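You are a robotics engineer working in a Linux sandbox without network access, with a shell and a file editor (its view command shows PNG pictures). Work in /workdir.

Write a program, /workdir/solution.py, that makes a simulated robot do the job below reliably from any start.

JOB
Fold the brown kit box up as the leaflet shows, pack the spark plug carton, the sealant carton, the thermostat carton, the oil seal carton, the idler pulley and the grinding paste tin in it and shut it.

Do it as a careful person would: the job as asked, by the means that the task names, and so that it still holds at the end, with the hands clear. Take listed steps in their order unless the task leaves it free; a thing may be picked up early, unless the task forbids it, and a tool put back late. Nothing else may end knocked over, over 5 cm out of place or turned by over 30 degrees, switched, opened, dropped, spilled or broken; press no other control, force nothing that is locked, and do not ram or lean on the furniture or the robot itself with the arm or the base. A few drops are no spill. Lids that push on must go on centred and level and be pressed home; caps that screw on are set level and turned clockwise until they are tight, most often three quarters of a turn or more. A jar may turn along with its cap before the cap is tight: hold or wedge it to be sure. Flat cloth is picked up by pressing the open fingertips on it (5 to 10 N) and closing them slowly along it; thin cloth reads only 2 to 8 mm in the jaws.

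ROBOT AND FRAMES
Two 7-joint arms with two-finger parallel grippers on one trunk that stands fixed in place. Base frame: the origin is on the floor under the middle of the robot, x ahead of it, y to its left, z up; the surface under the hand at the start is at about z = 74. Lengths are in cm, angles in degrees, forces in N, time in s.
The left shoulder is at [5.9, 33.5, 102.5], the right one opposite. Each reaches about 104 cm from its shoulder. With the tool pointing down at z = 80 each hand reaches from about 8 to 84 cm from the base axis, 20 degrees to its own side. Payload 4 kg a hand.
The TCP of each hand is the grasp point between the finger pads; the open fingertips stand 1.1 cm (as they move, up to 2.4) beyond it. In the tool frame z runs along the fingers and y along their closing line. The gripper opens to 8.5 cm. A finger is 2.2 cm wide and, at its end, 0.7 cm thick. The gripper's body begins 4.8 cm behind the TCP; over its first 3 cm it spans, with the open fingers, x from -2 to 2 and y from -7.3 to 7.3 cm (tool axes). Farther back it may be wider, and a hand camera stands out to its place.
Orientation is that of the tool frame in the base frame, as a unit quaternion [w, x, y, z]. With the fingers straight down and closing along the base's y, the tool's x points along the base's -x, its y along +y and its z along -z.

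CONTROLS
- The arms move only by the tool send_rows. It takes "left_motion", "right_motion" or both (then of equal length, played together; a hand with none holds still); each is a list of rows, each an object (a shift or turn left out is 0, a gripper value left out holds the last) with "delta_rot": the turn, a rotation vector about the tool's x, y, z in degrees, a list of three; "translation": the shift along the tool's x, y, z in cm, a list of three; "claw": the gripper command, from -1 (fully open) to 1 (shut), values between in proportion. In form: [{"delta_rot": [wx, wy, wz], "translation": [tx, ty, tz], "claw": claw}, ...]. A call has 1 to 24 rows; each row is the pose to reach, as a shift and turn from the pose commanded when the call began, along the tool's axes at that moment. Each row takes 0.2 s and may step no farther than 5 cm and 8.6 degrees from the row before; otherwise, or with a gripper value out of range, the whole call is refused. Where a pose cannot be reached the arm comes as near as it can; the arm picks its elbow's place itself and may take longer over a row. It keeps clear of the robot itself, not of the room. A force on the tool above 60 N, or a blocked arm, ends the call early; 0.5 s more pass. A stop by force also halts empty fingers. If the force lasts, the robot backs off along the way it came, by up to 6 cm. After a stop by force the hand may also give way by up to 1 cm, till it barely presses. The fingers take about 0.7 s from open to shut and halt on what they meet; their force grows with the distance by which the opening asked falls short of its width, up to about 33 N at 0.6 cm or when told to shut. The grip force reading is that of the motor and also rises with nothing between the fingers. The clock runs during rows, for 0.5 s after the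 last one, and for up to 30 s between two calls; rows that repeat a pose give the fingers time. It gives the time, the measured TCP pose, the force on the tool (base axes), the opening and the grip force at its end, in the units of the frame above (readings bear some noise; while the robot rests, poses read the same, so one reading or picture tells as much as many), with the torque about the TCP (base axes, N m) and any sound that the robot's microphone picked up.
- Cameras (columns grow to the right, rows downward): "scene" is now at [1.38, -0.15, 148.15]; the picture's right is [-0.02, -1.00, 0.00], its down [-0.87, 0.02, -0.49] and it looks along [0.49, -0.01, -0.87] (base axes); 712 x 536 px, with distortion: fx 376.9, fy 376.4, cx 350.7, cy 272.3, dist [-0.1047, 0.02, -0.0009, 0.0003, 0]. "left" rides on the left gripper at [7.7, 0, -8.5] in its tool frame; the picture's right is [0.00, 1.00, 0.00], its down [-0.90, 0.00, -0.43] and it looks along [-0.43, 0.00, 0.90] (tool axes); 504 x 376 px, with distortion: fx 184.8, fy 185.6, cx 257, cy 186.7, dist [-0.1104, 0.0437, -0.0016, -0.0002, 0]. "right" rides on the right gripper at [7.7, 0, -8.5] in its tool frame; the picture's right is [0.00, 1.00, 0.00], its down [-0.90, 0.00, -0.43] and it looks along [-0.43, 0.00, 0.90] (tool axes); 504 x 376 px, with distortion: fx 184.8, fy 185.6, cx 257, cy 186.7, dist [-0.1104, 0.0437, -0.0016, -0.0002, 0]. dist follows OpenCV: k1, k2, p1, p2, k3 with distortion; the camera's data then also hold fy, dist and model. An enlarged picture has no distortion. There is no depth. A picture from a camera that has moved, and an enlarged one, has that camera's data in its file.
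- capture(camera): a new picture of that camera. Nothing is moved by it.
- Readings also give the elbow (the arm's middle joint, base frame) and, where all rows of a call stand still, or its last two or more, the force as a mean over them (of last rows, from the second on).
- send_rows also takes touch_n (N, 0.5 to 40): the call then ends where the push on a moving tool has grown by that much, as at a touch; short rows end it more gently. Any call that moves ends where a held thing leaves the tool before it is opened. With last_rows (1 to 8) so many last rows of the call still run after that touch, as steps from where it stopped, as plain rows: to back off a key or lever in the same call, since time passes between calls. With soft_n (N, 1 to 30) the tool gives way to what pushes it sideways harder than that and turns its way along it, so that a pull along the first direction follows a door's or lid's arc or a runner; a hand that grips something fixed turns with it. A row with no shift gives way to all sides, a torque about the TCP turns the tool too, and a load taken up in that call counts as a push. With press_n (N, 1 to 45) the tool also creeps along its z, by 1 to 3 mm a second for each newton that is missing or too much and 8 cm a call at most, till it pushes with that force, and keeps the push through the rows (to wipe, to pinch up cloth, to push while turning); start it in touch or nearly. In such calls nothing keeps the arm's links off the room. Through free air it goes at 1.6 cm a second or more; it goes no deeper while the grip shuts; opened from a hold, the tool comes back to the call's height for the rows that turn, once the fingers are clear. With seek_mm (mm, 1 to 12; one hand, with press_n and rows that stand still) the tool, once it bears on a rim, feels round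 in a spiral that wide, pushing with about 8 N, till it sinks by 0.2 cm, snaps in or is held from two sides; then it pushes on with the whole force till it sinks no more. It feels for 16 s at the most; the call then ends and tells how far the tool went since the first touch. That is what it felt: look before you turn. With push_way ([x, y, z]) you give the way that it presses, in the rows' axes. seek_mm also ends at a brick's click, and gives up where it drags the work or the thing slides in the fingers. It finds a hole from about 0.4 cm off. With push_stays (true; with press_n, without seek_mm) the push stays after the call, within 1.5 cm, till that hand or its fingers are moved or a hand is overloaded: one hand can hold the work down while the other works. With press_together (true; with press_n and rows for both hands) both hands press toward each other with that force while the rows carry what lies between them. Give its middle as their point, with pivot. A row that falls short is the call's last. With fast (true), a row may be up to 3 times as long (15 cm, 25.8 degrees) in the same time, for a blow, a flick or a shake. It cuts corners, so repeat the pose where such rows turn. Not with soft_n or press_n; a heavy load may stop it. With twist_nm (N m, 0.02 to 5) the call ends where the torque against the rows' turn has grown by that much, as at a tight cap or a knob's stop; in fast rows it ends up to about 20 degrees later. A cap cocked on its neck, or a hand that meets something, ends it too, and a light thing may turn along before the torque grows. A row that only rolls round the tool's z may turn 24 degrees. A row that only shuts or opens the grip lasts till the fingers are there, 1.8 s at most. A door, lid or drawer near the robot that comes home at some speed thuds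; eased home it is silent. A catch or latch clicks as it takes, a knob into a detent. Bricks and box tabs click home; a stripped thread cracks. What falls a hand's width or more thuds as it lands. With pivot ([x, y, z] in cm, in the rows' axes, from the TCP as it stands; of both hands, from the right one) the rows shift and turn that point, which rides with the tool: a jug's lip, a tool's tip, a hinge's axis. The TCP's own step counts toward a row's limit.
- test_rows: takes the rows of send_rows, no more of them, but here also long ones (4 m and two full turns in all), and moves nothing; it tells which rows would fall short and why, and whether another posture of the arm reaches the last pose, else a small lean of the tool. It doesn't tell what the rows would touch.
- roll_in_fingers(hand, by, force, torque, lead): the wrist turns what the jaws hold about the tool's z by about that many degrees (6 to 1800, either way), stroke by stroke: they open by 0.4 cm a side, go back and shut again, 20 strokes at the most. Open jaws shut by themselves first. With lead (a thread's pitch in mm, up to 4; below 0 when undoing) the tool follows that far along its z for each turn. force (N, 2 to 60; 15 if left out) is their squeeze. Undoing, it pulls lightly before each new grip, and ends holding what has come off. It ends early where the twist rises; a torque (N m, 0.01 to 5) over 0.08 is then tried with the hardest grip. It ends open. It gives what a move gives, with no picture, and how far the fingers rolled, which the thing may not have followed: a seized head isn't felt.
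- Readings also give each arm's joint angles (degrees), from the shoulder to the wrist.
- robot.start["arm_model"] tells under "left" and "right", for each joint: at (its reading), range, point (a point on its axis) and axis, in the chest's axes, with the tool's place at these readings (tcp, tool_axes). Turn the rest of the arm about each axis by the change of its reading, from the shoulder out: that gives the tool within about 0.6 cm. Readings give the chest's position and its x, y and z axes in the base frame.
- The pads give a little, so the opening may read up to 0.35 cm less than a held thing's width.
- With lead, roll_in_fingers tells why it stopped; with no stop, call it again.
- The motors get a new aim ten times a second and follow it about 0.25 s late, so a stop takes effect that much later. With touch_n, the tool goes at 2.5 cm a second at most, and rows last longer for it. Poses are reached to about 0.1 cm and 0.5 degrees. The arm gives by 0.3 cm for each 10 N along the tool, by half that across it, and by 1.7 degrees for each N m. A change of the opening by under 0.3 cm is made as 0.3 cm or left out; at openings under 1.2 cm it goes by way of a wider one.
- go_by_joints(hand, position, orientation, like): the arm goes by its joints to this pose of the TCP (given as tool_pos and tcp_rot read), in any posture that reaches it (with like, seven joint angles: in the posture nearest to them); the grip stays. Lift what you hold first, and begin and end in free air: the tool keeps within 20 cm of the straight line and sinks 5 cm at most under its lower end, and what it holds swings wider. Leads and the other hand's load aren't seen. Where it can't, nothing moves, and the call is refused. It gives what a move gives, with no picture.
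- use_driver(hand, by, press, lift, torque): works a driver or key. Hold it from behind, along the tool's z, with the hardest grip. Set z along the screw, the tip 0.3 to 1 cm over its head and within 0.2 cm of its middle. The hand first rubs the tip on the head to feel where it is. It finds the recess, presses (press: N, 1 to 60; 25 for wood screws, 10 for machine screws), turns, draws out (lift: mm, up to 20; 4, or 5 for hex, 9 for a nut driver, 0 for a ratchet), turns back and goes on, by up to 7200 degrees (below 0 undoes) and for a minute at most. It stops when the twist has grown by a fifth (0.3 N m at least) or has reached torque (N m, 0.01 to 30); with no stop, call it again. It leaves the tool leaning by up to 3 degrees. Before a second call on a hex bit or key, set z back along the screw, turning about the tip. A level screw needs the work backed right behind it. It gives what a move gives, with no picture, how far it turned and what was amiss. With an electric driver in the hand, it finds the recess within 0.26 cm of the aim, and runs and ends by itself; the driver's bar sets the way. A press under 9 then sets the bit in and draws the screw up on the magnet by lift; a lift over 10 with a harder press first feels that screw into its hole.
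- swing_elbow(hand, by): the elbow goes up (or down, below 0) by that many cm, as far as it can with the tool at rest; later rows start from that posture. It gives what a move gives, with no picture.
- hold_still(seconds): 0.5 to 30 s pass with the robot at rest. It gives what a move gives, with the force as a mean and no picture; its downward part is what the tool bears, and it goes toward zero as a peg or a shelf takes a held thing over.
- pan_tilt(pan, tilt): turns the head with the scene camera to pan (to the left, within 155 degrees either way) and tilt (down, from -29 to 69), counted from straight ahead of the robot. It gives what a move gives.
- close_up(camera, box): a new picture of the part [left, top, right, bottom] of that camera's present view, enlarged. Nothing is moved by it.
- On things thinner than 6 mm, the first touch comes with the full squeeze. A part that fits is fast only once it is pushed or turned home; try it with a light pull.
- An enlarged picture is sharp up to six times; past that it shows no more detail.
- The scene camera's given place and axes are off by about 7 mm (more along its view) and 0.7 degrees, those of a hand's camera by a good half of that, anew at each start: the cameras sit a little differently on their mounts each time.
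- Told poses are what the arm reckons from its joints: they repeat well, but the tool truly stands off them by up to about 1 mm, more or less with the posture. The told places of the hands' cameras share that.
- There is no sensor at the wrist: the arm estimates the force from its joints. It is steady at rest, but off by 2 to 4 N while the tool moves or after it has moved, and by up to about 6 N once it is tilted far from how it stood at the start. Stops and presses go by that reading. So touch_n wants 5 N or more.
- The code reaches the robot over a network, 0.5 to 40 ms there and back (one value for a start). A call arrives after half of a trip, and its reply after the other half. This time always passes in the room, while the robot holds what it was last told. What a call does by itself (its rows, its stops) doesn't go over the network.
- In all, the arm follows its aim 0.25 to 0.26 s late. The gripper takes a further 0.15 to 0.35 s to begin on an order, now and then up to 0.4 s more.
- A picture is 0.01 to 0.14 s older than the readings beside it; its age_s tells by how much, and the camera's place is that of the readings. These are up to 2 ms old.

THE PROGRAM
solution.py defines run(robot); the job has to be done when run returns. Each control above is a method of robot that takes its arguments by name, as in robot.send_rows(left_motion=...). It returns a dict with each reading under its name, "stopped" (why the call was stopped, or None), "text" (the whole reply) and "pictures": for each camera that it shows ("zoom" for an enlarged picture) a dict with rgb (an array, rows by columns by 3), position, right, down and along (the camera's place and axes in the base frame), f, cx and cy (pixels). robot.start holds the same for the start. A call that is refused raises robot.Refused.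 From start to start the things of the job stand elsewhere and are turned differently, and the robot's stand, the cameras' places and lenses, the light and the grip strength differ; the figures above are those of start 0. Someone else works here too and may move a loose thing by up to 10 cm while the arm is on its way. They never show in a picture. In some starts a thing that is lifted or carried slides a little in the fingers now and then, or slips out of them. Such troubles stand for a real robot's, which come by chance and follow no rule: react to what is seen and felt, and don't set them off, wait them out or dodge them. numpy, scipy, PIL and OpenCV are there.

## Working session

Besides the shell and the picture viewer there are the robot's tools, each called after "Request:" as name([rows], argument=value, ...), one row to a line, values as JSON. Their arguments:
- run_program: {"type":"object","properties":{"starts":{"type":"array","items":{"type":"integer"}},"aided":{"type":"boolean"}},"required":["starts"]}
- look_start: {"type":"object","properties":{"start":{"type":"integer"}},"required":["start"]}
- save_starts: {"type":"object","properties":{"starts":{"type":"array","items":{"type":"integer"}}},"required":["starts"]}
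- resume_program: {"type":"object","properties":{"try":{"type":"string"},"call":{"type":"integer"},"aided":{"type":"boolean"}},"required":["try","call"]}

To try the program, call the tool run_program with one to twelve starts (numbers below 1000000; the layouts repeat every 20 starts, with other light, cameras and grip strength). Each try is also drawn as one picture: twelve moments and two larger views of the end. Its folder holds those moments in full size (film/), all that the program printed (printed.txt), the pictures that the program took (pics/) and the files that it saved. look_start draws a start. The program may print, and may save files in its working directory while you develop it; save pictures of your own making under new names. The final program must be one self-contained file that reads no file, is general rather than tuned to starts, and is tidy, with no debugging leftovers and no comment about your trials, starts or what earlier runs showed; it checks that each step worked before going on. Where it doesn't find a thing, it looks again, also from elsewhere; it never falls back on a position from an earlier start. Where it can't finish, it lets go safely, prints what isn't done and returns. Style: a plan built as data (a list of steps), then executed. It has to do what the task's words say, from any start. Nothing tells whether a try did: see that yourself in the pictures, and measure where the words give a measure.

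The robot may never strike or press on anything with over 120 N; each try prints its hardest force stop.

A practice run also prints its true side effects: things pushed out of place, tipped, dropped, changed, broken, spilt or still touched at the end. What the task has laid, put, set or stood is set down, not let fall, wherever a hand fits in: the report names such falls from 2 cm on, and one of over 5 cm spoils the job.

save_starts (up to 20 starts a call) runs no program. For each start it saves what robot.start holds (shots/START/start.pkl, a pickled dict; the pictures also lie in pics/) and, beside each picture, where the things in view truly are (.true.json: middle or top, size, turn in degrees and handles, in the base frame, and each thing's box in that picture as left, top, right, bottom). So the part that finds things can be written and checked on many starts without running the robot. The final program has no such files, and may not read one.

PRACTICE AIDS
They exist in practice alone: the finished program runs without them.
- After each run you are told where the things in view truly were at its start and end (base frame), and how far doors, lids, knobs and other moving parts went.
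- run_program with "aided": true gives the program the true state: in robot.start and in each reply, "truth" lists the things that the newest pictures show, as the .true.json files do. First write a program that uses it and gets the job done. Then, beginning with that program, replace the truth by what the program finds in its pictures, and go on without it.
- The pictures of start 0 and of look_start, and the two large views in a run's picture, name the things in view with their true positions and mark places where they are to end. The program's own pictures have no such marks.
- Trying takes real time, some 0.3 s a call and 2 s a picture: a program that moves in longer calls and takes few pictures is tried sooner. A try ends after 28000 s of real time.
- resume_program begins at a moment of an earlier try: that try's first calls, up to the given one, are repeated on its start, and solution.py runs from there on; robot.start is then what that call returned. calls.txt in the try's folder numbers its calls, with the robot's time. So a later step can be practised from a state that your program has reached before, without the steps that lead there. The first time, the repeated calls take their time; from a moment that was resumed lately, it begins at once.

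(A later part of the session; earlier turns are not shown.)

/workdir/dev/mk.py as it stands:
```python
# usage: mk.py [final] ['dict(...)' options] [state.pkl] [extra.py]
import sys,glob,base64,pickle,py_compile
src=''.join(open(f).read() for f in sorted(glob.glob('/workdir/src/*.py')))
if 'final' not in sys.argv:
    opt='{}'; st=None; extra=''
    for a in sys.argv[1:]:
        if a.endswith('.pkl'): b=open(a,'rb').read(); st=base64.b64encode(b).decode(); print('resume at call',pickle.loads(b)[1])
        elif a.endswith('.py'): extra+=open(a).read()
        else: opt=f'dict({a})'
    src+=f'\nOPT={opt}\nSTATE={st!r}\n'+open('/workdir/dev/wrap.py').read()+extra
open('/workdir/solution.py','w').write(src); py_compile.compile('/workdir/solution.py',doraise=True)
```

Request:
run_program(starts=[363,367,377,379], aided=true)

```text
start 363: the program ran to its end; ended at 675 s after 337 calls; force stops 0; side effects: none; picture: runs/116_start363/film.png
truly, at the start (base frame, cm): brown kit box middle [55.3, -21.7, 74.1], turned 28.0 degrees; spark plug carton middle [51.0, 21.3, 75.2], turned -13.0 degrees; brown kit box inside top [55.2, -21.5, 74.3], turned 28.0 degrees; sealant carton middle [50.4, 32.1, 75.1], turned -15.0 degrees; thermostat carton middle [56.6, -49.1, 75.4], turned 117.0 degrees; oil seal carton middle [68.9, -42.3, 74.9], turned -153.0 degrees; idler pulley middle [63.8, -57.9, 75.2], turned -91.0 degrees; grinding paste tin middle [65.3, 28.4, 75.2], turned -121.0 degrees; brown kit box right lid wing middle [56.0, 3.0, 74.1], turned to 0.0 degrees (shut 90.0, open 0.0); brown kit box lid flap middle [40.7, 5.7, 74.1], turned to 0.0 degrees (shut 90.0, open 0.0); brown kit box lid middle [45.4, -3.0, 74.1], turned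 to -0.0 degrees (shut 90.0, open 0.0); brown kit box left side middle [43.5, -27.9, 74.1], turned to 0.0 degrees (shut 90.0, open 0.0); brown kit box right back ear middle [62.0, -5.9, 74.1], turned to 0.0 degrees (shut 90.0, open 0.0); brown kit box left front ear middle [48.6, -37.4, 74.1], turned to -0.0 degrees (shut 90.0, open 0.0); brown kit box left back ear middle [38.5, -18.4, 74.1], turned to 0.0 degrees (shut 90.0, open 0.0); brown kit box back wall middle [50.2, -12.1, 74.1], turned to -0.0 degrees (shut 90.0, open 0.0)
truly, at the end (base frame, cm): brown kit box middle [50.8, -9.8, 74.1], turned 1.0 degrees; brown kit box wall top middle [50.9, -17.7, 79.5], turned to 81.7 degrees (shut 90.0, open 0.0); brown kit box front wall middle [50.9, -18.0, 76.8], turned to 89.5 degrees (shut 90.0, open 0.0); brown kit box inner wall middle [50.9, -17.3, 76.9], turned to 97.4 degrees (shut 90.0, open 0.0); brown kit box lid flap middle [50.9, -16.9, 76.9], turned to 86.8 degrees (shut 90.0, open 0.0); brown kit box left front ear middle [43.2, -17.8, 76.8], turned to 89.6 degrees (shut 90.0, open 0.0); brown kit box lid middle [50.7, -9.1, 79.3], turned to 93.0 degrees (shut 90.0, open 0.0); brown kit box right lid wing middle [60.9, -9.2, 77.3], turned to 91.9 degrees (shut 90.0, open 0.0); brown kit box left lid wing middle [40.5, -9.6, 77.3], turned to 89.4 degrees (shut 90.0, open 0.0); brown kit box right side middle [61.4, -9.6, 76.8], turned to 89.4 degrees (shut 90.0, open 0.0); brown kit box left side middle [40.1, -10.0, 76.8], turned to 89.4 degrees (shut 90.0, open 0.0); brown kit box back wall middle [50.6, -1.6, 76.8], turned to 88.0 degrees (shut 90.0, open 0.0); brown kit box left back ear middle [42.9, -2.1, 76.8], turned to 89.5 degrees (shut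 90.0, open 0.0); leaflet middle [87.5, -13.3, 87.3], turned -81.0 degrees
truly, parts that move: brown kit box right lid wing turns from 90 (shut) to 0 (open) degrees: 0 at the start, 0 to 162.7 on the way, 91.9 at the end; brown kit box lid flap turns from 90 (shut) to 0 (open) degrees: 0 at the start, -1.5 to 116.6 on the way, 86.8 at the end; brown kit box lid turns from 90 (shut) to 0 (open) degrees: -0 at the start, -0.9 to 93 on the way, 93 at the end; brown kit box left side turns from 90 (shut) to 0 (open) degrees: 0 at the start, 0 to 160.6 on the way, 89.4 at the end; brown kit box right back ear turns from 90 (shut) to 0 (open) degrees: 0 at the start, -76.1 to 158.6 on the way, 87.5 at the end; brown kit box left front ear turns from 90 (shut) to 0 (open) degrees: -0 at the start, -77 to 159.1 on the way, 89.6 at the end; brown kit box left back ear turns from 90 (shut) to 0 (open) degrees: 0 at the start, -76.9 to 159 on the way, 89.5 at the end; brown kit box back wall turns from 90 (shut) to 0 (open) degrees: -0 at the start, -0.2 to 90.5 on the way, 88 at the end
find the blank: test hook, miss 1 of 2
find the blank: test hook, miss 2 of 2
The box is folded, packed and shut.

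start 367: the program ran to its end; ended at 645 s after 325 calls; force stops 0; side effects: none; picture: runs/116_start367/film.png
truly, at the start (base frame, cm): brown kit box middle [55.9, 3.7, 74.1], turned 34.0 degrees; spark plug carton middle [60.8, 42.0, 75.2], turned -91.0 degrees; brown kit box inside top [55.8, 3.9, 74.3], turned 34.0 degrees; sealant carton middle [46.9, 43.9, 75.1], turned 68.0 degrees; thermostat carton middle [50.4, -29.0, 75.4], turned 66.0 degrees; oil seal carton middle [77.6, -24.1, 74.9], turned -83.0 degrees; idler pulley middle [71.6, -32.0, 75.2], turned 51.0 degrees; grinding paste tin middle [61.8, 32.9, 75.2], turned 26.0 degrees; brown kit box lid middle [44.0, 21.2, 74.1], turned to -0.0 degrees (shut 90.0, open 0.0); brown kit box right lid wing middle [53.9, 28.4, 74.1], turned to 0.0 degrees (shut 90.0, open 0.0); brown kit box lid flap middle [38.4, 29.3, 74.1], turned to 0.0 degrees (shut 90.0, open 0.0); brown kit box left front ear middle [51.0, -12.6, 74.1], turned to -0.0 degrees (shut 90.0, open 0.0); brown kit box back wall middle [49.8, 12.7, 74.1], turned to -0.0 degrees (shut 90.0, open 0.0); brown kit box right back ear middle [60.8, 20.1, 74.1], turned to 0.0 degrees (shut 90.0, open 0.0); brown kit box left lid wing middle [33.7, 14.5, 74.1], turned to 0.0 degrees (shut 90.0, open 0.0); brown kit box left side middle [45.0, -3.8, 74.1], turned to 0.0 degrees (shut 90.0, open 0.0)
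truly, at the end (base frame, cm): brown kit box middle [53.5, -1.6, 74.1], turned 8.0 degrees; brown kit box wall top middle [54.6, -9.3, 79.4], turned to 91.5 degrees (shut 90.0, open 0.0); brown kit box front wall middle [54.7, -9.7, 76.8], turned to 89.5 degrees (shut 90.0, open 0.0); brown kit box inner wall middle [54.6, -9.0, 76.8], turned to 87.7 degrees (shut 90.0, open 0.0); brown kit box lid flap middle [54.5, -8.6, 76.6], turned to 86.5 degrees (shut 90.0, open 0.0); brown kit box left front ear middle [47.0, -10.4, 76.8], turned to 89.6 degrees (shut 90.0, open 0.0); brown kit box lid middle [53.5, -1.0, 79.1], turned to 93.5 degrees (shut 90.0, open 0.0); brown kit box right lid wing middle [63.5, 0.2, 77.1], turned to 92.0 degrees (shut 90.0, open 0.0); brown kit box left lid wing middle [43.4, -2.6, 77.1], turned to 90.2 degrees (shut 90.0, open 0.0); brown kit box left side middle [43.0, -3.0, 76.8], turned to 89.6 degrees (shut 90.0, open 0.0); brown kit box right side middle [64.1, -0.1, 76.8], turned to 89.6 degrees (shut 90.0, open 0.0); brown kit box back wall middle [52.4, 6.6, 76.8], turned to 89.0 degrees (shut 90.0, open 0.0); brown kit box left back ear middle [44.8, 5.1, 76.8], turned to 89.5 degrees (shut 90.0, open 0.0); short boot middle [53.8, -60.2, 74.9], turned -180.0 degrees; leaflet middle [86.1, 3.9, 87.3], turned -83.0 degrees
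truly, parts that move: brown kit box lid turns from 90 (shut) to 0 (open) degrees: -0 at the start, -0.9 to 93.5 on the way, 93.5 at the end; brown kit box right lid wing turns from 90 (shut) to 0 (open) degrees: 0 at the start, 0 to 162.6 on the way, 92 at the end; brown kit box lid flap turns from 90 (shut) to 0 (open) degrees: 0 at the start, -1.4 to 117.3 on the way, 86.5 at the end; brown kit box left front ear turns from 90 (shut) to 0 (open) degrees: -0 at the start, -77.3 to 158.5 on the way, 89.6 at the end; brown kit box back wall turns from 90 (shut) to 0 (open) degrees: -0 at the start, -0.2 to 90.5 on the way, 89 at the end; brown kit box right back ear turns from 90 (shut) to 0 (open) degrees: 0 at the start, -75.1 to 158 on the way, 87.2 at the end; brown kit box left lid wing turns from 90 (shut) to 0 (open) degrees: 0 at the start, 0 to 159.7 on the way, 90.2 at the end; brown kit box left side turns from 90 (shut) to 0 (open) degrees: 0 at the start, 0 to 160.7 on the way, 89.6 at the end
find the blank: test hook, miss 1 of 2
find the blank: test hook, miss 2 of 2
The box is folded, packed and shut.

start 377: the program ran to its end; ended at 698 s after 356 calls; force stops 0; side effects: none; picture: runs/116_start377/film.png
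truly, at the start (base frame, cm): brown kit box middle [57.2, -3.2, 74.1], turned -17.0 degrees; spark plug carton middle [57.5, 33.7, 75.2], turned 176.0 degrees; brown kit box inside top [57.2, -3.1, 74.3], turned -17.0 degrees; sealant carton middle [54.2, 44.5, 75.1], turned -112.0 degrees; thermostat carton middle [54.4, -34.4, 75.4], turned 141.0 degrees; oil seal carton middle [72.4, -26.3, 74.9], turned 57.0 degrees; idler pulley middle [80.9, -28.1, 75.2], turned 97.0 degrees; grinding paste tin middle [66.3, 46.8, 75.2], turned 40.0 degrees; brown kit box left lid wing middle [51.8, 20.9, 74.1], turned to 0.0 degrees (shut 90.0, open 0.0); brown kit box left front ear middle [41.3, -9.6, 74.1], turned to -0.0 degrees (shut 90.0, open 0.0); brown kit box left back ear middle [47.6, 11.0, 74.1], turned to 0.0 degrees (shut 90.0, open 0.0); brown kit box wall top middle [53.1, -16.4, 74.1], turned to -0.0 degrees (shut 90.0, open 0.0); brown kit box inner wall middle [52.3, -19.2, 74.1], turned to -0.0 degrees (shut 90.0, open 0.0); brown kit box front wall middle [54.0, -13.6, 74.1], turned to -0.0 degrees (shut 90.0, open 0.0); brown kit box lid middle [63.4, 17.0, 74.1], turned to 0.0 degrees (shut 90.0, open 0.0); brown kit box lid flap middle [66.3, 26.4, 74.1], turned to 0.0 degrees (shut 90.0, open 0.0)
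truly, at the end (base frame, cm): brown kit box middle [56.3, -4.7, 74.1], turned 2.0 degrees; brown kit box wall top middle [56.6, -12.5, 79.5], turned to 86.1 degrees (shut 90.0, open 0.0); brown kit box front wall middle [56.6, -12.8, 76.8], turned to 89.5 degrees (shut 90.0, open 0.0); brown kit box inner wall middle [56.6, -12.1, 76.9], turned to 93.1 degrees (shut 90.0, open 0.0); brown kit box lid flap middle [56.6, -11.7, 76.7], turned to 85.6 degrees (shut 90.0, open 0.0); brown kit box left front ear middle [48.9, -12.8, 76.8], turned to 89.6 degrees (shut 90.0, open 0.0); brown kit box lid middle [56.3, -4.0, 79.2], turned to 94.2 degrees (shut 90.0, open 0.0); brown kit box left side middle [45.7, -5.0, 76.8], turned to 89.6 degrees (shut 90.0, open 0.0); brown kit box left lid wing middle [46.1, -4.6, 77.1], turned to 90.8 degrees (shut 90.0, open 0.0); brown kit box right side middle [67.0, -4.3, 76.8], turned to 89.6 degrees (shut 90.0, open 0.0); brown kit box right lid wing middle [66.5, -3.9, 77.1], turned to 91.2 degrees (shut 90.0, open 0.0); brown kit box back wall middle [56.0, 3.6, 76.8], turned to 87.8 degrees (shut 90.0, open 0.0); brown kit box left back ear middle [48.3, 2.9, 76.8], turned to 89.7 degrees (shut 90.0, open 0.0); short boot middle [58.7, -60.2, 74.9], turned -180.0 degrees; short boot middle [46.8, -63.7, 74.9], turned 0.0 degrees
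truly, parts that move: brown kit box left lid wing turns from 90 (shut) to 0 (open) degrees: 0 at the start, 0 to 160.7 on the way, 90.8 at the end; brown kit box left front ear turns from 90 (shut) to 0 (open) degrees: -0 at the start, -77.2 to 159.6 on the way, 89.6 at the end; brown kit box left back ear turns from 90 (shut) to 0 (open) degrees: 0 at the start, -77.2 to 158.6 on the way, 89.7 at the end; brown kit box wall top turns from 90 (shut) to 0 (open) degrees: -0 at the start, -0 to 86.7 on the way, 86.1 at the end; brown kit box inner wall turns from 90 (shut) to 0 (open) degrees: -0 at the start, -0 to 127.6 on the way, 93.1 at the end; brown kit box front wall turns from 90 (shut) to 0 (open) degrees: -0 at the start, -0.1 to 90.5 on the way, 89.5 at the end; brown kit box lid turns from 90 (shut) to 0 (open) degrees: 0 at the start, -0.9 to 94.2 on the way, 94.2 at the end; brown kit box lid flap turns from 90 (shut) to 0 (open) degrees: 0 at the start, -2.3 to 117.1 on the way, 85.6 at the end
find the blank: test hook, miss 1 of 2
find the blank: test hook, miss 2 of 2
pack the grinding paste tin: stopped in row 4 (left hand): the force on the tool changed by as much as was asked; the commanded pose now lies on the row's line, as far along as the tool got
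The box is folded, packed and shut.

start 379: the program ran to its end; ended at 743 s after 373 calls; force stops 0; side effects: none; picture: runs/116_start379/film.png
truly, at the start (base frame, cm): brown kit box middle [54.2, -25.7, 74.1], turned 7.0 degrees; spark plug carton middle [71.6, 24.4, 75.2], turned 169.0 degrees; brown kit box inside top [54.2, -25.5, 74.3], turned 7.0 degrees; sealant carton middle [58.5, 17.1, 75.1], turned 33.0 degrees; thermostat carton middle [69.5, -53.6, 75.4], turned 145.0 degrees; oil seal carton middle [46.5, -56.5, 74.9], turned 161.0 degrees; idler pulley middle [59.3, -52.8, 75.2], turned 126.0 degrees; grinding paste tin middle [47.5, 26.3, 75.2], turned 91.0 degrees; brown kit box lid flap middle [50.4, 5.0, 74.1], turned to 0.0 degrees (shut 90.0, open 0.0); brown kit box lid middle [51.6, -4.7, 74.1], turned to 0.0 degrees (shut 90.0, open 0.0); brown kit box right lid wing middle [63.7, -2.9, 74.1], turned to 0.0 degrees (shut 90.0, open 0.0); brown kit box left front ear middle [42.3, -38.0, 74.1], turned to -0.0 degrees (shut 90.0, open 0.0); brown kit box left lid wing middle [39.4, -5.9, 74.1], turned to 0.0 degrees (shut 90.0, open 0.0); brown kit box inner wall middle [56.2, -42.3, 74.1], turned to -0.0 degrees (shut 90.0, open 0.0); brown kit box wall top middle [55.9, -39.4, 74.1], turned to -0.0 degrees (shut 90.0, open 0.0); brown kit box front wall middle [55.5, -36.5, 74.1], turned to -0.0 degrees (shut 90.0, open 0.0)
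truly, at the end (base frame, cm): brown kit box middle [53.3, -15.8, 74.1], turned 4.0 degrees; brown kit box wall top middle [53.9, -23.6, 79.5], turned to 81.8 degrees (shut 90.0, open 0.0); brown kit box front wall middle [53.9, -23.9, 76.8], turned to 89.5 degrees (shut 90.0, open 0.0); brown kit box inner wall middle [53.9, -23.2, 76.9], turned to 97.3 degrees (shut 90.0, open 0.0); brown kit box lid flap middle [53.8, -22.8, 77.1], turned to 87.1 degrees (shut 90.0, open 0.0); brown kit box left front ear middle [46.2, -24.2, 76.8], turned to 89.6 degrees (shut 90.0, open 0.0); brown kit box lid middle [53.2, -15.1, 79.4], turned to 92.7 degrees (shut 90.0, open 0.0); brown kit box right lid wing middle [63.4, -14.6, 77.4], turned to 90.5 degrees (shut 90.0, open 0.0); brown kit box left lid wing middle [43.1, -16.2, 77.4], turned to 89.8 degrees (shut 90.0, open 0.0); brown kit box left side middle [42.6, -16.6, 76.8], turned to 89.3 degrees (shut 90.0, open 0.0); brown kit box right side middle [63.9, -15.0, 76.8], turned to 89.3 degrees (shut 90.0, open 0.0); brown kit box back wall middle [52.7, -7.5, 76.8], turned to 87.6 degrees (shut 90.0, open 0.0); brown kit box left back ear middle [45.0, -8.6, 76.8], turned to 89.7 degrees (shut 90.0, open 0.0); leaflet middle [85.6, -29.0, 87.3], turned -88.0 degrees; short boot middle [53.7, -80.2, 74.9], turned -180.0 degrees
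truly, parts that move: brown kit box lid flap turns from 90 (shut) to 0 (open) degrees: 0 at the start, -2 to 114.3 on the way, 87.1 at the end; brown kit box lid turns from 90 (shut) to 0 (open) degrees: 0 at the start, -1 to 92.7 on the way, 92.7 at the end; brown kit box right lid wing turns from 90 (shut) to 0 (open) degrees: 0 at the start, 0 to 160.9 on the way, 90.5 at the end; brown kit box left front ear turns from 90 (shut) to 0 (open) degrees: -0 at the start, -78.5 to 159.8 on the way, 89.6 at the end; brown kit box left lid wing turns from 90 (shut) to 0 (open) degrees: 0 at the start, 0 to 159.7 on the way, 89.8 at the end; brown kit box inner wall turns from 90 (shut) to 0 (open) degrees: -0 at the start, -0 to 129.8 on the way, 97.3 at the end; brown kit box wall top turns from 90 (shut) to 0 (open) degrees: -0 at the start, -0 to 82.1 on the way, 81.8 at the end; brown kit box front wall turns from 90 (shut) to 0 (open) degrees: -0 at the start, -0.1 to 90.5 on the way, 89.5 at the end
find the blank: test hook, miss 1 of 1
pack the spark plug carton: stopped in row 5 (left hand): the held thing left the tool; the commanded pose is now the measured one
pack the spark plug carton: stopped in row 5 (left hand): the held thing left the tool; the commanded pose is now the measured one
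The box is folded, packed and shut.
```

```bash
cd /workdir; python3 dev/mk.py final; cp solution.py dev/final_117.py; rm -rf dev/src_117; cp -r src dev/src_117; grep -c "hook\|_blind\|OPT\|STATE" solution.py; diff dev/final_115.py solution.py | grep -c '^[<>]'; tail -9 solution.py
```

```text
0
30


def run(robot):
    work = Work(robot)
    for number, step in enumerate(PLAN):
        if not attempt(work, step):
            print('Not done:', '; '.join(left.name for left in PLAN[number:]))
            return
    print('The box is folded, packed and shut.')
```

Request:
run_program(starts=[220,221,222,223,224,225,226,227,228,229])

```text
start 220: the program ran to its end; ended at 666 s after 326 calls; force stops 0; side effects: none; picture: runs/117_start220/film.png
truly, at the start (base frame, cm): brown kit box middle [44.8, -8.2, 74.1], turned -21.0 degrees; spark plug carton middle [35.8, 31.9, 75.2], turned -159.0 degrees; brown kit box inside top [44.8, -8.0, 74.3], turned -21.0 degrees; sealant carton middle [56.2, 38.7, 75.1], turned 147.0 degrees; thermostat carton middle [62.8, -29.7, 75.4], turned 69.0 degrees; oil seal carton middle [32.6, -38.1, 74.9], turned -117.0 degrees; idler pulley middle [51.4, -38.0, 75.2], turned 179.0 degrees; grinding paste tin middle [42.7, 40.8, 75.2], turned 43.0 degrees; brown kit box right front ear middle [53.2, -23.0, 74.1], turned to -0.0 degrees (shut 90.0, open 0.0); brown kit box front wall middle [40.8, -18.2, 74.1], turned to -0.0 degrees (shut 90.0, open 0.0); brown kit box right side middle [57.2, -13.0, 74.1], turned to 0.0 degrees (shut 90.0, open 0.0); brown kit box wall top middle [39.7, -21.0, 74.1], turned to -0.0 degrees (shut 90.0, open 0.0); brown kit box inner wall middle [38.7, -23.7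, 74.1], turned to -0.0 degrees (shut 90.0, open 0.0); brown kit box left lid wing middle [41.2, 16.3, 74.1], turned to 0.0 degrees (shut 90.0, open 0.0); brown kit box lid middle [52.5, 11.5, 74.1], turned to 0.0 degrees (shut 90.0, open 0.0); brown kit box right back ear middle [61.1, -3.0, 74.1], turned to 0.0 degrees (shut 90.0, open 0.0)
truly, at the end (base frame, cm): brown kit box middle [42.7, -6.4, 74.1], turned -2.0 degrees; brown kit box wall top middle [42.5, -14.2, 79.5], turned to 88.4 degrees (shut 90.0, open 0.0); brown kit box front wall middle [42.5, -14.5, 76.8], turned to 89.5 degrees (shut 90.0, open 0.0); brown kit box inner wall middle [42.5, -13.8, 76.9], turned to 90.8 degrees (shut 90.0, open 0.0); brown kit box lid flap middle [42.5, -13.4, 76.8], turned to 85.9 degrees (shut 90.0, open 0.0); brown kit box left front ear middle [34.8, -14.0, 76.8], turned to 89.6 degrees (shut 90.0, open 0.0); brown kit box lid middle [42.7, -5.6, 79.2], turned to 93.9 degrees (shut 90.0, open 0.0); brown kit box right lid wing middle [52.9, -6.2, 77.2], turned to 92.0 degrees (shut 90.0, open 0.0); brown kit box left side middle [32.0, -6.0, 76.8], turned to 89.6 degrees (shut 90.0, open 0.0); brown kit box left lid wing middle [32.6, -5.6, 77.2], turned to 90.7 degrees (shut 90.0, open 0.0); brown kit box right side middle [53.4, -6.7, 76.8], turned to 89.6 degrees (shut 90.0, open 0.0); brown kit box back wall middle [43.0, 1.9, 76.8], turned to 87.7 degrees (shut 90.0, open 0.0); brown kit box left back ear middle [35.2, 1.7, 76.8], turned to 89.5 degrees (shut 90.0, open 0.0); short boot middle [38.7, -65.2, 74.9], turned -180.0 degrees; leaflet middle [75.7, -0.2, 87.3], turned -102.0 degrees
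truly, parts that move: brown kit box right front ear turns from 90 (shut) to 0 (open) degrees: -0 at the start, -77.3 to 158.8 on the way, 89.6 at the end; brown kit box front wall turns from 90 (shut) to 0 (open) degrees: -0 at the start, -0.1 to 90.5 on the way, 89.5 at the end; brown kit box right side turns from 90 (shut) to 0 (open) degrees: 0 at the start, 0 to 160.8 on the way, 89.6 at the end; brown kit box wall top turns from 90 (shut) to 0 (open) degrees: -0 at the start, -1.3 to 90 on the way, 88.4 at the end; brown kit box inner wall turns from 90 (shut) to 0 (open) degrees: -0 at the start, -0 to 130.6 on the way, 90.8 at the end; brown kit box left lid wing turns from 90 (shut) to 0 (open) degrees: 0 at the start, 0 to 160.6 on the way, 90.7 at the end; brown kit box lid turns from 90 (shut) to 0 (open) degrees: 0 at the start, -0.9 to 93.9 on the way, 93.9 at the end; brown kit box right back ear turns from 90 (shut) to 0 (open) degrees: 0 at the start, -77.3 to 158 on the way, 86.9 at the end
The box is folded, packed and shut.

start 221: the program ran to its end; ended at 674 s after 341 calls; force stops 0; side effects: none; picture: runs/117_start221/film.png
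truly, at the start (base frame, cm): brown kit box middle [43.4, -9.0, 74.1], turned 34.0 degrees; spark plug carton middle [35.4, 26.9, 75.2], turned 106.0 degrees; brown kit box inside top [43.3, -8.8, 74.3], turned 34.0 degrees; sealant carton middle [59.8, 19.9, 75.1], turned 33.0 degrees; thermostat carton middle [41.8, -51.0, 75.4], turned -20.0 degrees; oil seal carton middle [57.1, -33.6, 74.9], turned 37.0 degrees; idler pulley middle [71.4, -40.9, 75.2], turned 136.0 degrees; grinding paste tin middle [44.5, 31.5, 75.2], turned -20.0 degrees; brown kit box inner wall middle [52.7, -22.9, 74.1], turned to -0.0 degrees (shut 90.0, open 0.0); brown kit box wall top middle [51.0, -20.5, 74.1], turned to -0.0 degrees (shut 90.0, open 0.0); brown kit box left front ear middle [38.3, -25.3, 74.1], turned to -0.0 degrees (shut 90.0, open 0.0); brown kit box front wall middle [49.4, -18.0, 74.1], turned to -0.0 degrees (shut 90.0, open 0.0); brown kit box right back ear middle [48.6, 7.4, 74.1], turned to 0.0 degrees (shut 90.0, open 0.0); brown kit box right lid wing middle [41.8, 15.7, 74.1], turned to 0.0 degrees (shut 90.0, open 0.0); brown kit box left side middle [32.3, -16.3, 74.1], turned to 0.0 degrees (shut 90.0, open 0.0); brown kit box back wall middle [37.4, 0.1, 74.1], turned to -0.0 degrees (shut 90.0, open 0.0)
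truly, at the end (base frame, cm): brown kit box middle [46.0, -9.4, 74.1], turned 1.0 degrees; brown kit box wall top middle [46.2, -17.2, 79.5], turned to 85.1 degrees (shut 90.0, open 0.0); brown kit box front wall middle [46.2, -17.6, 76.8], turned to 89.5 degrees (shut 90.0, open 0.0); brown kit box inner wall middle [46.2, -16.9, 76.9], turned to 94.1 degrees (shut 90.0, open 0.0); brown kit box lid flap middle [46.1, -16.4, 76.9], turned to 86.2 degrees (shut 90.0, open 0.0); brown kit box left front ear middle [38.4, -17.4, 76.8], turned to 89.6 degrees (shut 90.0, open 0.0); brown kit box lid middle [46.0, -8.7, 79.3], turned to 93.6 degrees (shut 90.0, open 0.0); brown kit box right lid wing middle [56.1, -8.7, 77.2], turned to 92.0 degrees (shut 90.0, open 0.0); brown kit box right side middle [56.6, -9.1, 76.8], turned to 89.5 degrees (shut 90.0, open 0.0); brown kit box left lid wing middle [35.8, -9.2, 77.2], turned to 91.3 degrees (shut 90.0, open 0.0); brown kit box left side middle [35.3, -9.7, 76.8], turned to 89.5 degrees (shut 90.0, open 0.0); brown kit box back wall middle [45.8, -1.1, 76.8], turned to 87.7 degrees (shut 90.0, open 0.0); brown kit box left back ear middle [38.0, -1.7, 76.8], turned to 89.7 degrees (shut 90.0, open 0.0); leaflet middle [85.3, -11.6, 87.3], turned -78.0 degrees
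truly, parts that move: brown kit box inner wall turns from 90 (shut) to 0 (open) degrees: -0 at the start, -0 to 132.8 on the way, 94.1 at the end; brown kit box wall top turns from 90 (shut) to 0 (open) degrees: -0 at the start, -1.5 to 85.4 on the way, 85.1 at the end; brown kit box left front ear turns from 90 (shut) to 0 (open) degrees: -0 at the start, -78.9 to 160.3 on the way, 89.6 at the end; brown kit box front wall turns from 90 (shut) to 0 (open) degrees: -0 at the start, -0.1 to 90.5 on the way, 89.5 at the end; brown kit box right back ear turns from 90 (shut) to 0 (open) degrees: 0 at the start, -77 to 157.9 on the way, 87.1 at the end; brown kit box right lid wing turns from 90 (shut) to 0 (open) degrees: 0 at the start, 0 to 163.7 on the way, 92 at the end; brown kit box left side turns from 90 (shut) to 0 (open) degrees: 0 at the start, 0 to 161.4 on the way, 89.5 at the end; brown kit box back wall turns from 90 (shut) to 0 (open) degrees: -0 at the start, -0.1 to 90.5 on the way, 87.7 at the end
The box is folded, packed and shut.

start 222: the program ran to its end; ended at 654 s after 339 calls; force stops 0; side effects: none; picture: runs/117_start222/film.png
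truly, at the start (base frame, cm): brown kit box middle [43.5, -12.9, 74.1], turned 6.0 degrees; spark plug carton middle [32.0, 33.9, 75.2], turned 43.0 degrees; brown kit box inside top [43.4, -12.7, 74.3], turned 6.0 degrees; sealant carton middle [48.7, 33.9, 75.1], turned 84.0 degrees; thermostat carton middle [48.9, -40.0, 75.4], turned -173.0 degrees; oil seal carton middle [38.5, -44.3, 74.9], turned 148.0 degrees; idler pulley middle [58.8, -38.1, 75.2], turned 46.0 degrees; grinding paste tin middle [41.6, 24.8, 75.2], turned -134.0 degrees; brown kit box lid middle [41.2, 8.1, 74.1], turned to 0.0 degrees (shut 90.0, open 0.0); brown kit box inner wall middle [45.3, -29.5, 74.1], turned to -0.0 degrees (shut 90.0, open 0.0); brown kit box wall top middle [45.0, -26.6, 74.1], turned to -0.0 degrees (shut 90.0, open 0.0); brown kit box front wall middle [44.6, -23.6, 74.1], turned to -0.0 degrees (shut 90.0, open 0.0); brown kit box right lid wing middle [53.3, 9.8, 74.1], turned to 0.0 degrees (shut 90.0, open 0.0); brown kit box back wall middle [42.3, -2.1, 74.1], turned to -0.0 degrees (shut 90.0, open 0.0); brown kit box lid flap middle [40.1, 17.9, 74.1], turned to 0.0 degrees (shut 90.0, open 0.0); brown kit box right back ear middle [55.5, -0.7, 74.1], turned to 0.0 degrees (shut 90.0, open 0.0)
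truly, at the end (base frame, cm): brown kit box middle [41.9, -16.4, 74.1], turned 4.0 degrees; brown kit box wall top middle [42.5, -24.2, 79.5], turned to 83.2 degrees (shut 90.0, open 0.0); brown kit box front wall middle [42.5, -24.6, 76.8], turned to 89.5 degrees (shut 90.0, open 0.0); brown kit box inner wall middle [42.5, -23.8, 76.9], turned to 95.9 degrees (shut 90.0, open 0.0); brown kit box lid flap middle [42.4, -23.4, 76.8], turned to 87.1 degrees (shut 90.0, open 0.0); brown kit box left front ear middle [34.8, -24.8, 76.8], turned to 89.6 degrees (shut 90.0, open 0.0); brown kit box lid middle [41.9, -15.8, 79.2], turned to 92.9 degrees (shut 90.0, open 0.0); brown kit box right lid wing middle [52.0, -15.3, 77.2], turned to 92.5 degrees (shut 90.0, open 0.0); brown kit box left lid wing middle [31.8, -16.8, 77.2], turned to 91.3 degrees (shut 90.0, open 0.0); brown kit box right side middle [52.6, -15.6, 76.8], turned to 89.5 degrees (shut 90.0, open 0.0); brown kit box left side middle [31.3, -17.1, 76.8], turned to 89.5 degrees (shut 90.0, open 0.0); brown kit box back wall middle [41.4, -8.2, 76.8], turned to 88.7 degrees (shut 90.0, open 0.0); brown kit box left back ear middle [33.7, -9.1, 76.8], turned to 89.5 degrees (shut 90.0, open 0.0); short boot middle [38.7, -70.2, 74.9], turned -180.0 degrees; leaflet middle [72.7, 4.2, 87.3], turned -86.0 degrees; short boot middle [26.8, -73.7, 74.9], turned 0.0 degrees
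truly, parts that move: brown kit box lid turns from 90 (shut) to 0 (open) degrees: 0 at the start, -0.9 to 92.9 on the way, 92.9 at the end; brown kit box inner wall turns from 90 (shut) to 0 (open) degrees: -0 at the start, -0 to 134.2 on the way, 95.9 at the end; brown kit box wall top turns from 90 (shut) to 0 (open) degrees: -0 at the start, -0.6 to 83.5 on the way, 83.2 at the end; brown kit box front wall turns from 90 (shut) to 0 (open) degrees: -0 at the start, -0.1 to 90.5 on the way, 89.5 at the end; brown kit box right lid wing turns from 90 (shut) to 0 (open) degrees: 0 at the start, 0 to 163.5 on the way, 92.5 at the end; brown kit box back wall turns from 90 (shut) to 0 (open) degrees: -0 at the start, -0.2 to 90.5 on the way, 88.7 at the end; brown kit box lid flap turns from 90 (shut) to 0 (open) degrees: 0 at the start, -1.4 to 120.7 on the way, 87.1 at the end; brown kit box right back ear turns from 90 (shut) to 0 (open) degrees: 0 at the start, -77.3 to 158.5 on the way, 87.2 at the end
pack the sealant carton: stopped in row 9 (left hand): the held thing left the tool; the commanded pose is now the measured one
The box is folded, packed and shut.

start 223: the program ran to its end; ended at 767 s after 381 calls; force stops 0; side effects: none; picture: runs/117_start223/film.png
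truly, at the start (base frame, cm): brown kit box middle [55.3, -21.7, 74.1], turned 28.0 degrees; spark plug carton middle [51.0, 21.3, 75.2], turned -13.0 degrees; brown kit box inside top [55.2, -21.5, 74.3], turned 28.0 degrees; sealant carton middle [50.4, 32.1, 75.1], turned -15.0 degrees; thermostat carton middle [56.6, -49.1, 75.4], turned 117.0 degrees; oil seal carton middle [68.9, -42.3, 74.9], turned -153.0 degrees; idler pulley middle [63.8, -57.9, 75.2], turned -91.0 degrees; grinding paste tin middle [65.3, 28.4, 75.2], turned -121.0 degrees; brown kit box left front ear middle [48.6, -37.4, 74.1], turned to -0.0 degrees (shut 90.0, open 0.0); brown kit box right lid wing middle [56.0, 3.0, 74.1], turned to 0.0 degrees (shut 90.0, open 0.0); brown kit box lid flap middle [40.7, 5.7, 74.1], turned to 0.0 degrees (shut 90.0, open 0.0); brown kit box left side middle [43.5, -27.9, 74.1], turned to 0.0 degrees (shut 90.0, open 0.0); brown kit box lid middle [45.4, -3.0, 74.1], turned to -0.0 degrees (shut 90.0, open 0.0); brown kit box wall top middle [61.8, -33.9, 74.1], turned to -0.0 degrees (shut 90.0, open 0.0); brown kit box inner wall middle [63.1, -36.5, 74.1], turned to -0.0 degrees (shut 90.0, open 0.0); brown kit box front wall middle [60.4, -31.2, 74.1], turned to -0.0 degrees (shut 90.0, open 0.0)
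truly, at the end (base frame, cm): brown kit box middle [50.4, -9.8, 74.1], turned 1.0 degrees; brown kit box wall top middle [50.6, -17.6, 79.5], turned to 84.0 degrees (shut 90.0, open 0.0); brown kit box front wall middle [50.6, -18.0, 76.8], turned to 89.5 degrees (shut 90.0, open 0.0); brown kit box inner wall middle [50.6, -17.3, 76.9], turned to 95.2 degrees (shut 90.0, open 0.0); brown kit box lid flap middle [50.6, -16.8, 76.9], turned to 86.7 degrees (shut 90.0, open 0.0); brown kit box left front ear middle [42.9, -17.8, 76.8], turned to 89.6 degrees (shut 90.0, open 0.0); brown kit box lid middle [50.4, -9.1, 79.3], turned to 93.2 degrees (shut 90.0, open 0.0); brown kit box left lid wing middle [40.2, -9.7, 77.2], turned to 89.6 degrees (shut 90.0, open 0.0); brown kit box right lid wing middle [60.5, -9.2, 77.2], turned to 92.1 degrees (shut 90.0, open 0.0); brown kit box left side middle [39.8, -10.1, 76.8], turned to 89.5 degrees (shut 90.0, open 0.0); brown kit box right side middle [61.1, -9.5, 76.8], turned to 89.5 degrees (shut 90.0, open 0.0); brown kit box back wall middle [50.2, -1.5, 76.8], turned to 88.0 degrees (shut 90.0, open 0.0); brown kit box left back ear middle [42.5, -2.1, 76.8], turned to 89.5 degrees (shut 90.0, open 0.0); leaflet middle [87.5, -13.3, 87.3], turned -81.0 degrees
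truly, parts that move: brown kit box left front ear turns from 90 (shut) to 0 (open) degrees: -0 at the start, -76.1 to 159 on the way, 89.6 at the end; brown kit box right lid wing turns from 90 (shut) to 0 (open) degrees: 0 at the start, 0 to 162.9 on the way, 92.1 at the end; brown kit box lid flap turns from 90 (shut) to 0 (open) degrees: 0 at the start, -1.1 to 115.3 on the way, 86.7 at the end; brown kit box left side turns from 90 (shut) to 0 (open) degrees: 0 at the start, 0 to 160.4 on the way, 89.5 at the end; brown kit box lid turns from 90 (shut) to 0 (open) degrees: -0 at the start, -0.9 to 93.2 on the way, 93.2 at the end; brown kit box wall top turns from 90 (shut) to 0 (open) degrees: -0 at the start, -1.3 to 84.2 on the way, 84 at the end; brown kit box inner wall turns from 90 (shut) to 0 (open) degrees: -0 at the start, -0 to 134.2 on the way, 95.2 at the end; brown kit box front wall turns from 90 (shut) to 0 (open) degrees: -0 at the start, -0.1 to 90.5 on the way, 89.5 at the end
clear the way: stopped in row 11 (left hand): the held thing left the tool; the commanded pose is now the measured one
clear the way: stopped in row 5 (left hand): the held thing left the tool; the commanded pose is now the measured one
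pack the thermostat carton: stopped in row 5 (right hand): the held thing left the tool; the commanded pose is now the measured one
The box is folded, packed and shut.

start 224: the program ran to its end; ended at 694 s after 351 calls; force stops 0; side effects: none; picture: runs/117_start224/film.png
truly, at the start (base frame, cm): brown kit box middle [52.6, -18.4, 74.1], turned -24.0 degrees; spark plug carton middle [41.2, 30.6, 75.2], turned -8.0 degrees; brown kit box inside top [52.7, -18.2, 74.3], turned -24.0 degrees; sealant carton middle [67.8, 24.9, 75.1], turned 10.0 degrees; thermostat carton middle [37.0, -36.9, 75.4], turned 75.0 degrees; oil seal carton middle [36.8, -50.5, 74.9], turned 4.0 degrees; idler pulley middle [57.4, -42.1, 75.2], turned 60.0 degrees; grinding paste tin middle [41.6, 8.5, 75.2], turned -104.0 degrees; brown kit box left lid wing middle [50.3, 6.2, 74.1], turned to 0.0 degrees (shut 90.0, open 0.0); brown kit box lid flap middle [65.4, 9.8, 74.1], turned to 0.0 degrees (shut 90.0, open 0.0); brown kit box lid middle [61.3, 0.9, 74.1], turned to 0.0 degrees (shut 90.0, open 0.0); brown kit box left back ear middle [44.9, -3.1, 74.1], turned to 0.0 degrees (shut 90.0, open 0.0); brown kit box back wall middle [57.1, -8.5, 74.1], turned to -0.0 degrees (shut 90.0, open 0.0); brown kit box right lid wing middle [72.6, -3.9, 74.1], turned to 0.0 degrees (shut 90.0, open 0.0); brown kit box inner wall middle [45.7, -33.6, 74.1], turned to -0.0 degrees (shut 90.0, open 0.0); brown kit box wall top middle [46.9, -30.9, 74.1], turned to -0.0 degrees (shut 90.0, open 0.0)
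truly, at the end (base frame, cm): brown kit box middle [52.1, -9.7, 74.1], turned 1.0 degrees; brown kit box wall top middle [52.2, -17.6, 79.5], turned to 83.0 degrees (shut 90.0, open 0.0); brown kit box front wall middle [52.2, -17.9, 76.8], turned to 89.5 degrees (shut 90.0, open 0.0); brown kit box inner wall middle [52.2, -17.2, 76.9], turned to 96.2 degrees (shut 90.0, open 0.0); brown kit box lid flap middle [52.2, -16.7, 76.8], turned to 86.0 degrees (shut 90.0, open 0.0); brown kit box left front ear middle [44.5, -17.6, 76.8], turned to 89.6 degrees (shut 90.0, open 0.0); brown kit box lid middle [52.1, -9.0, 79.2], turned to 93.8 degrees (shut 90.0, open 0.0); brown kit box right lid wing middle [62.3, -9.2, 77.2], turned to 91.2 degrees (shut 90.0, open 0.0); brown kit box right side middle [62.8, -9.6, 76.8], turned to 89.5 degrees (shut 90.0, open 0.0); brown kit box left lid wing middle [41.9, -9.4, 77.2], turned to 90.2 degrees (shut 90.0, open 0.0); brown kit box left side middle [41.4, -9.8, 76.8], turned to 89.5 degrees (shut 90.0, open 0.0); brown kit box back wall middle [52.0, -1.4, 76.8], turned to 87.7 degrees (shut 90.0, open 0.0); brown kit box left back ear middle [44.3, -2.0, 76.8], turned to 89.7 degrees (shut 90.0, open 0.0); leaflet middle [88.6, -13.3, 87.3], turned -105.0 degrees; short boot middle [48.8, -70.2, 74.9], turned -180.0 degrees
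truly, parts that move: brown kit box left lid wing turns from 90 (shut) to 0 (open) degrees: 0 at the start, 0 to 160.2 on the way, 90.2 at the end; brown kit box lid flap turns from 90 (shut) to 0 (open) degrees: 0 at the start, -1.8 to 115.8 on the way, 86 at the end; brown kit box lid turns from 90 (shut) to 0 (open) degrees: 0 at the start, -0.9 to 93.8 on the way, 93.8 at the end; brown kit box left back ear turns from 90 (shut) to 0 (open) degrees: 0 at the start, -78.3 to 158.1 on the way, 89.7 at the end; brown kit box back wall turns from 90 (shut) to 0 (open) degrees: -0 at the start, -0.2 to 90.5 on the way, 87.7 at the end; brown kit box right lid wing turns from 90 (shut) to 0 (open) degrees: 0 at the start, 0 to 162.1 on the way, 91.2 at the end; brown kit box inner wall turns from 90 (shut) to 0 (open) degrees: -0 at the start, -0 to 129.9 on the way, 96.2 at the end; brown kit box wall top turns from 90 (shut) to 0 (open) degrees: -0 at the start, -0.4 to 83.3 on the way, 83 at the end
The box is folded, packed and shut.

start 225: the program ran to its end; ended at 710 s after 365 calls; force stops 0; side effects: none; picture: runs/117_start225/film.png
truly, at the start (base frame, cm): brown kit box middle [50.0, -20.9, 74.1], turned -12.0 degrees; spark plug carton middle [65.2, 23.8, 75.2], turned -71.0 degrees; brown kit box inside top [50.0, -20.7, 74.3], turned -12.0 degrees; sealant carton middle [54.7, 24.1, 75.1], turned -97.0 degrees; thermostat carton middle [56.2, -52.5, 75.4], turned 129.0 degrees; oil seal carton middle [43.7, -49.4, 74.9], turned 57.0 degrees; idler pulley middle [68.8, -46.6, 75.2], turned -12.0 degrees; grinding paste tin middle [45.4, 22.4, 75.2], turned 24.0 degrees; brown kit box left lid wing middle [42.6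, 2.7, 74.1], turned to 0.0 degrees (shut 90.0, open 0.0); brown kit box lid middle [54.5, -0.3, 74.1], turned to 0.0 degrees (shut 90.0, open 0.0); brown kit box lid flap middle [56.6, 9.4, 74.1], turned to 0.0 degrees (shut 90.0, open 0.0); brown kit box left back ear middle [39.3, -7.6, 74.1], turned to 0.0 degrees (shut 90.0, open 0.0); brown kit box back wall middle [52.3, -10.3, 74.1], turned to -0.0 degrees (shut 90.0, open 0.0); brown kit box inner wall middle [46.4, -37.3, 74.1], turned to -0.0 degrees (shut 90.0, open 0.0); brown kit box wall top middle [47.1, -34.4, 74.1], turned to -0.0 degrees (shut 90.0, open 0.0); brown kit box right lid wing middle [66.5, -2.5, 74.1], turned to 0.0 degrees (shut 90.0, open 0.0)
truly, at the end (base frame, cm): brown kit box middle [55.4, -13.7, 74.1], turned 4.0 degrees; brown kit box wall top middle [56.0, -21.6, 79.5], turned to 82.6 degrees (shut 90.0, open 0.0); brown kit box front wall middle [56.0, -21.9, 76.8], turned to 89.5 degrees (shut 90.0, open 0.0); brown kit box inner wall middle [56.0, -21.2, 76.9], turned to 96.5 degrees (shut 90.0, open 0.0); brown kit box lid flap middle [55.9, -20.7, 76.7], turned to 85.6 degrees (shut 90.0, open 0.0); brown kit box left front ear middle [48.3, -22.1, 76.8], turned to 89.6 degrees (shut 90.0, open 0.0); brown kit box lid middle [55.3, -13.0, 79.2], turned to 94.2 degrees (shut 90.0, open 0.0); brown kit box left side middle [44.8, -14.5, 76.8], turned to 89.6 degrees (shut 90.0, open 0.0); brown kit box right side middle [66.0, -12.9, 76.8], turned to 89.6 degrees (shut 90.0, open 0.0); brown kit box left lid wing middle [45.2, -14.0, 77.1], turned to 90.8 degrees (shut 90.0, open 0.0); brown kit box right lid wing middle [65.5, -12.5, 77.1], turned to 91.7 degrees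 (shut 90.0, open 0.0); brown kit box back wall middle [54.8, -5.5, 76.8], turned to 87.8 degrees (shut 90.0, open 0.0); brown kit box left back ear middle [47.1, -6.5, 76.8], turned to 89.7 degrees (shut 90.0, open 0.0); leaflet middle [89.5, -11.5, 87.3], turned -97.0 degrees; short boot middle [48.8, -75.2, 74.9], turned -180.0 degrees
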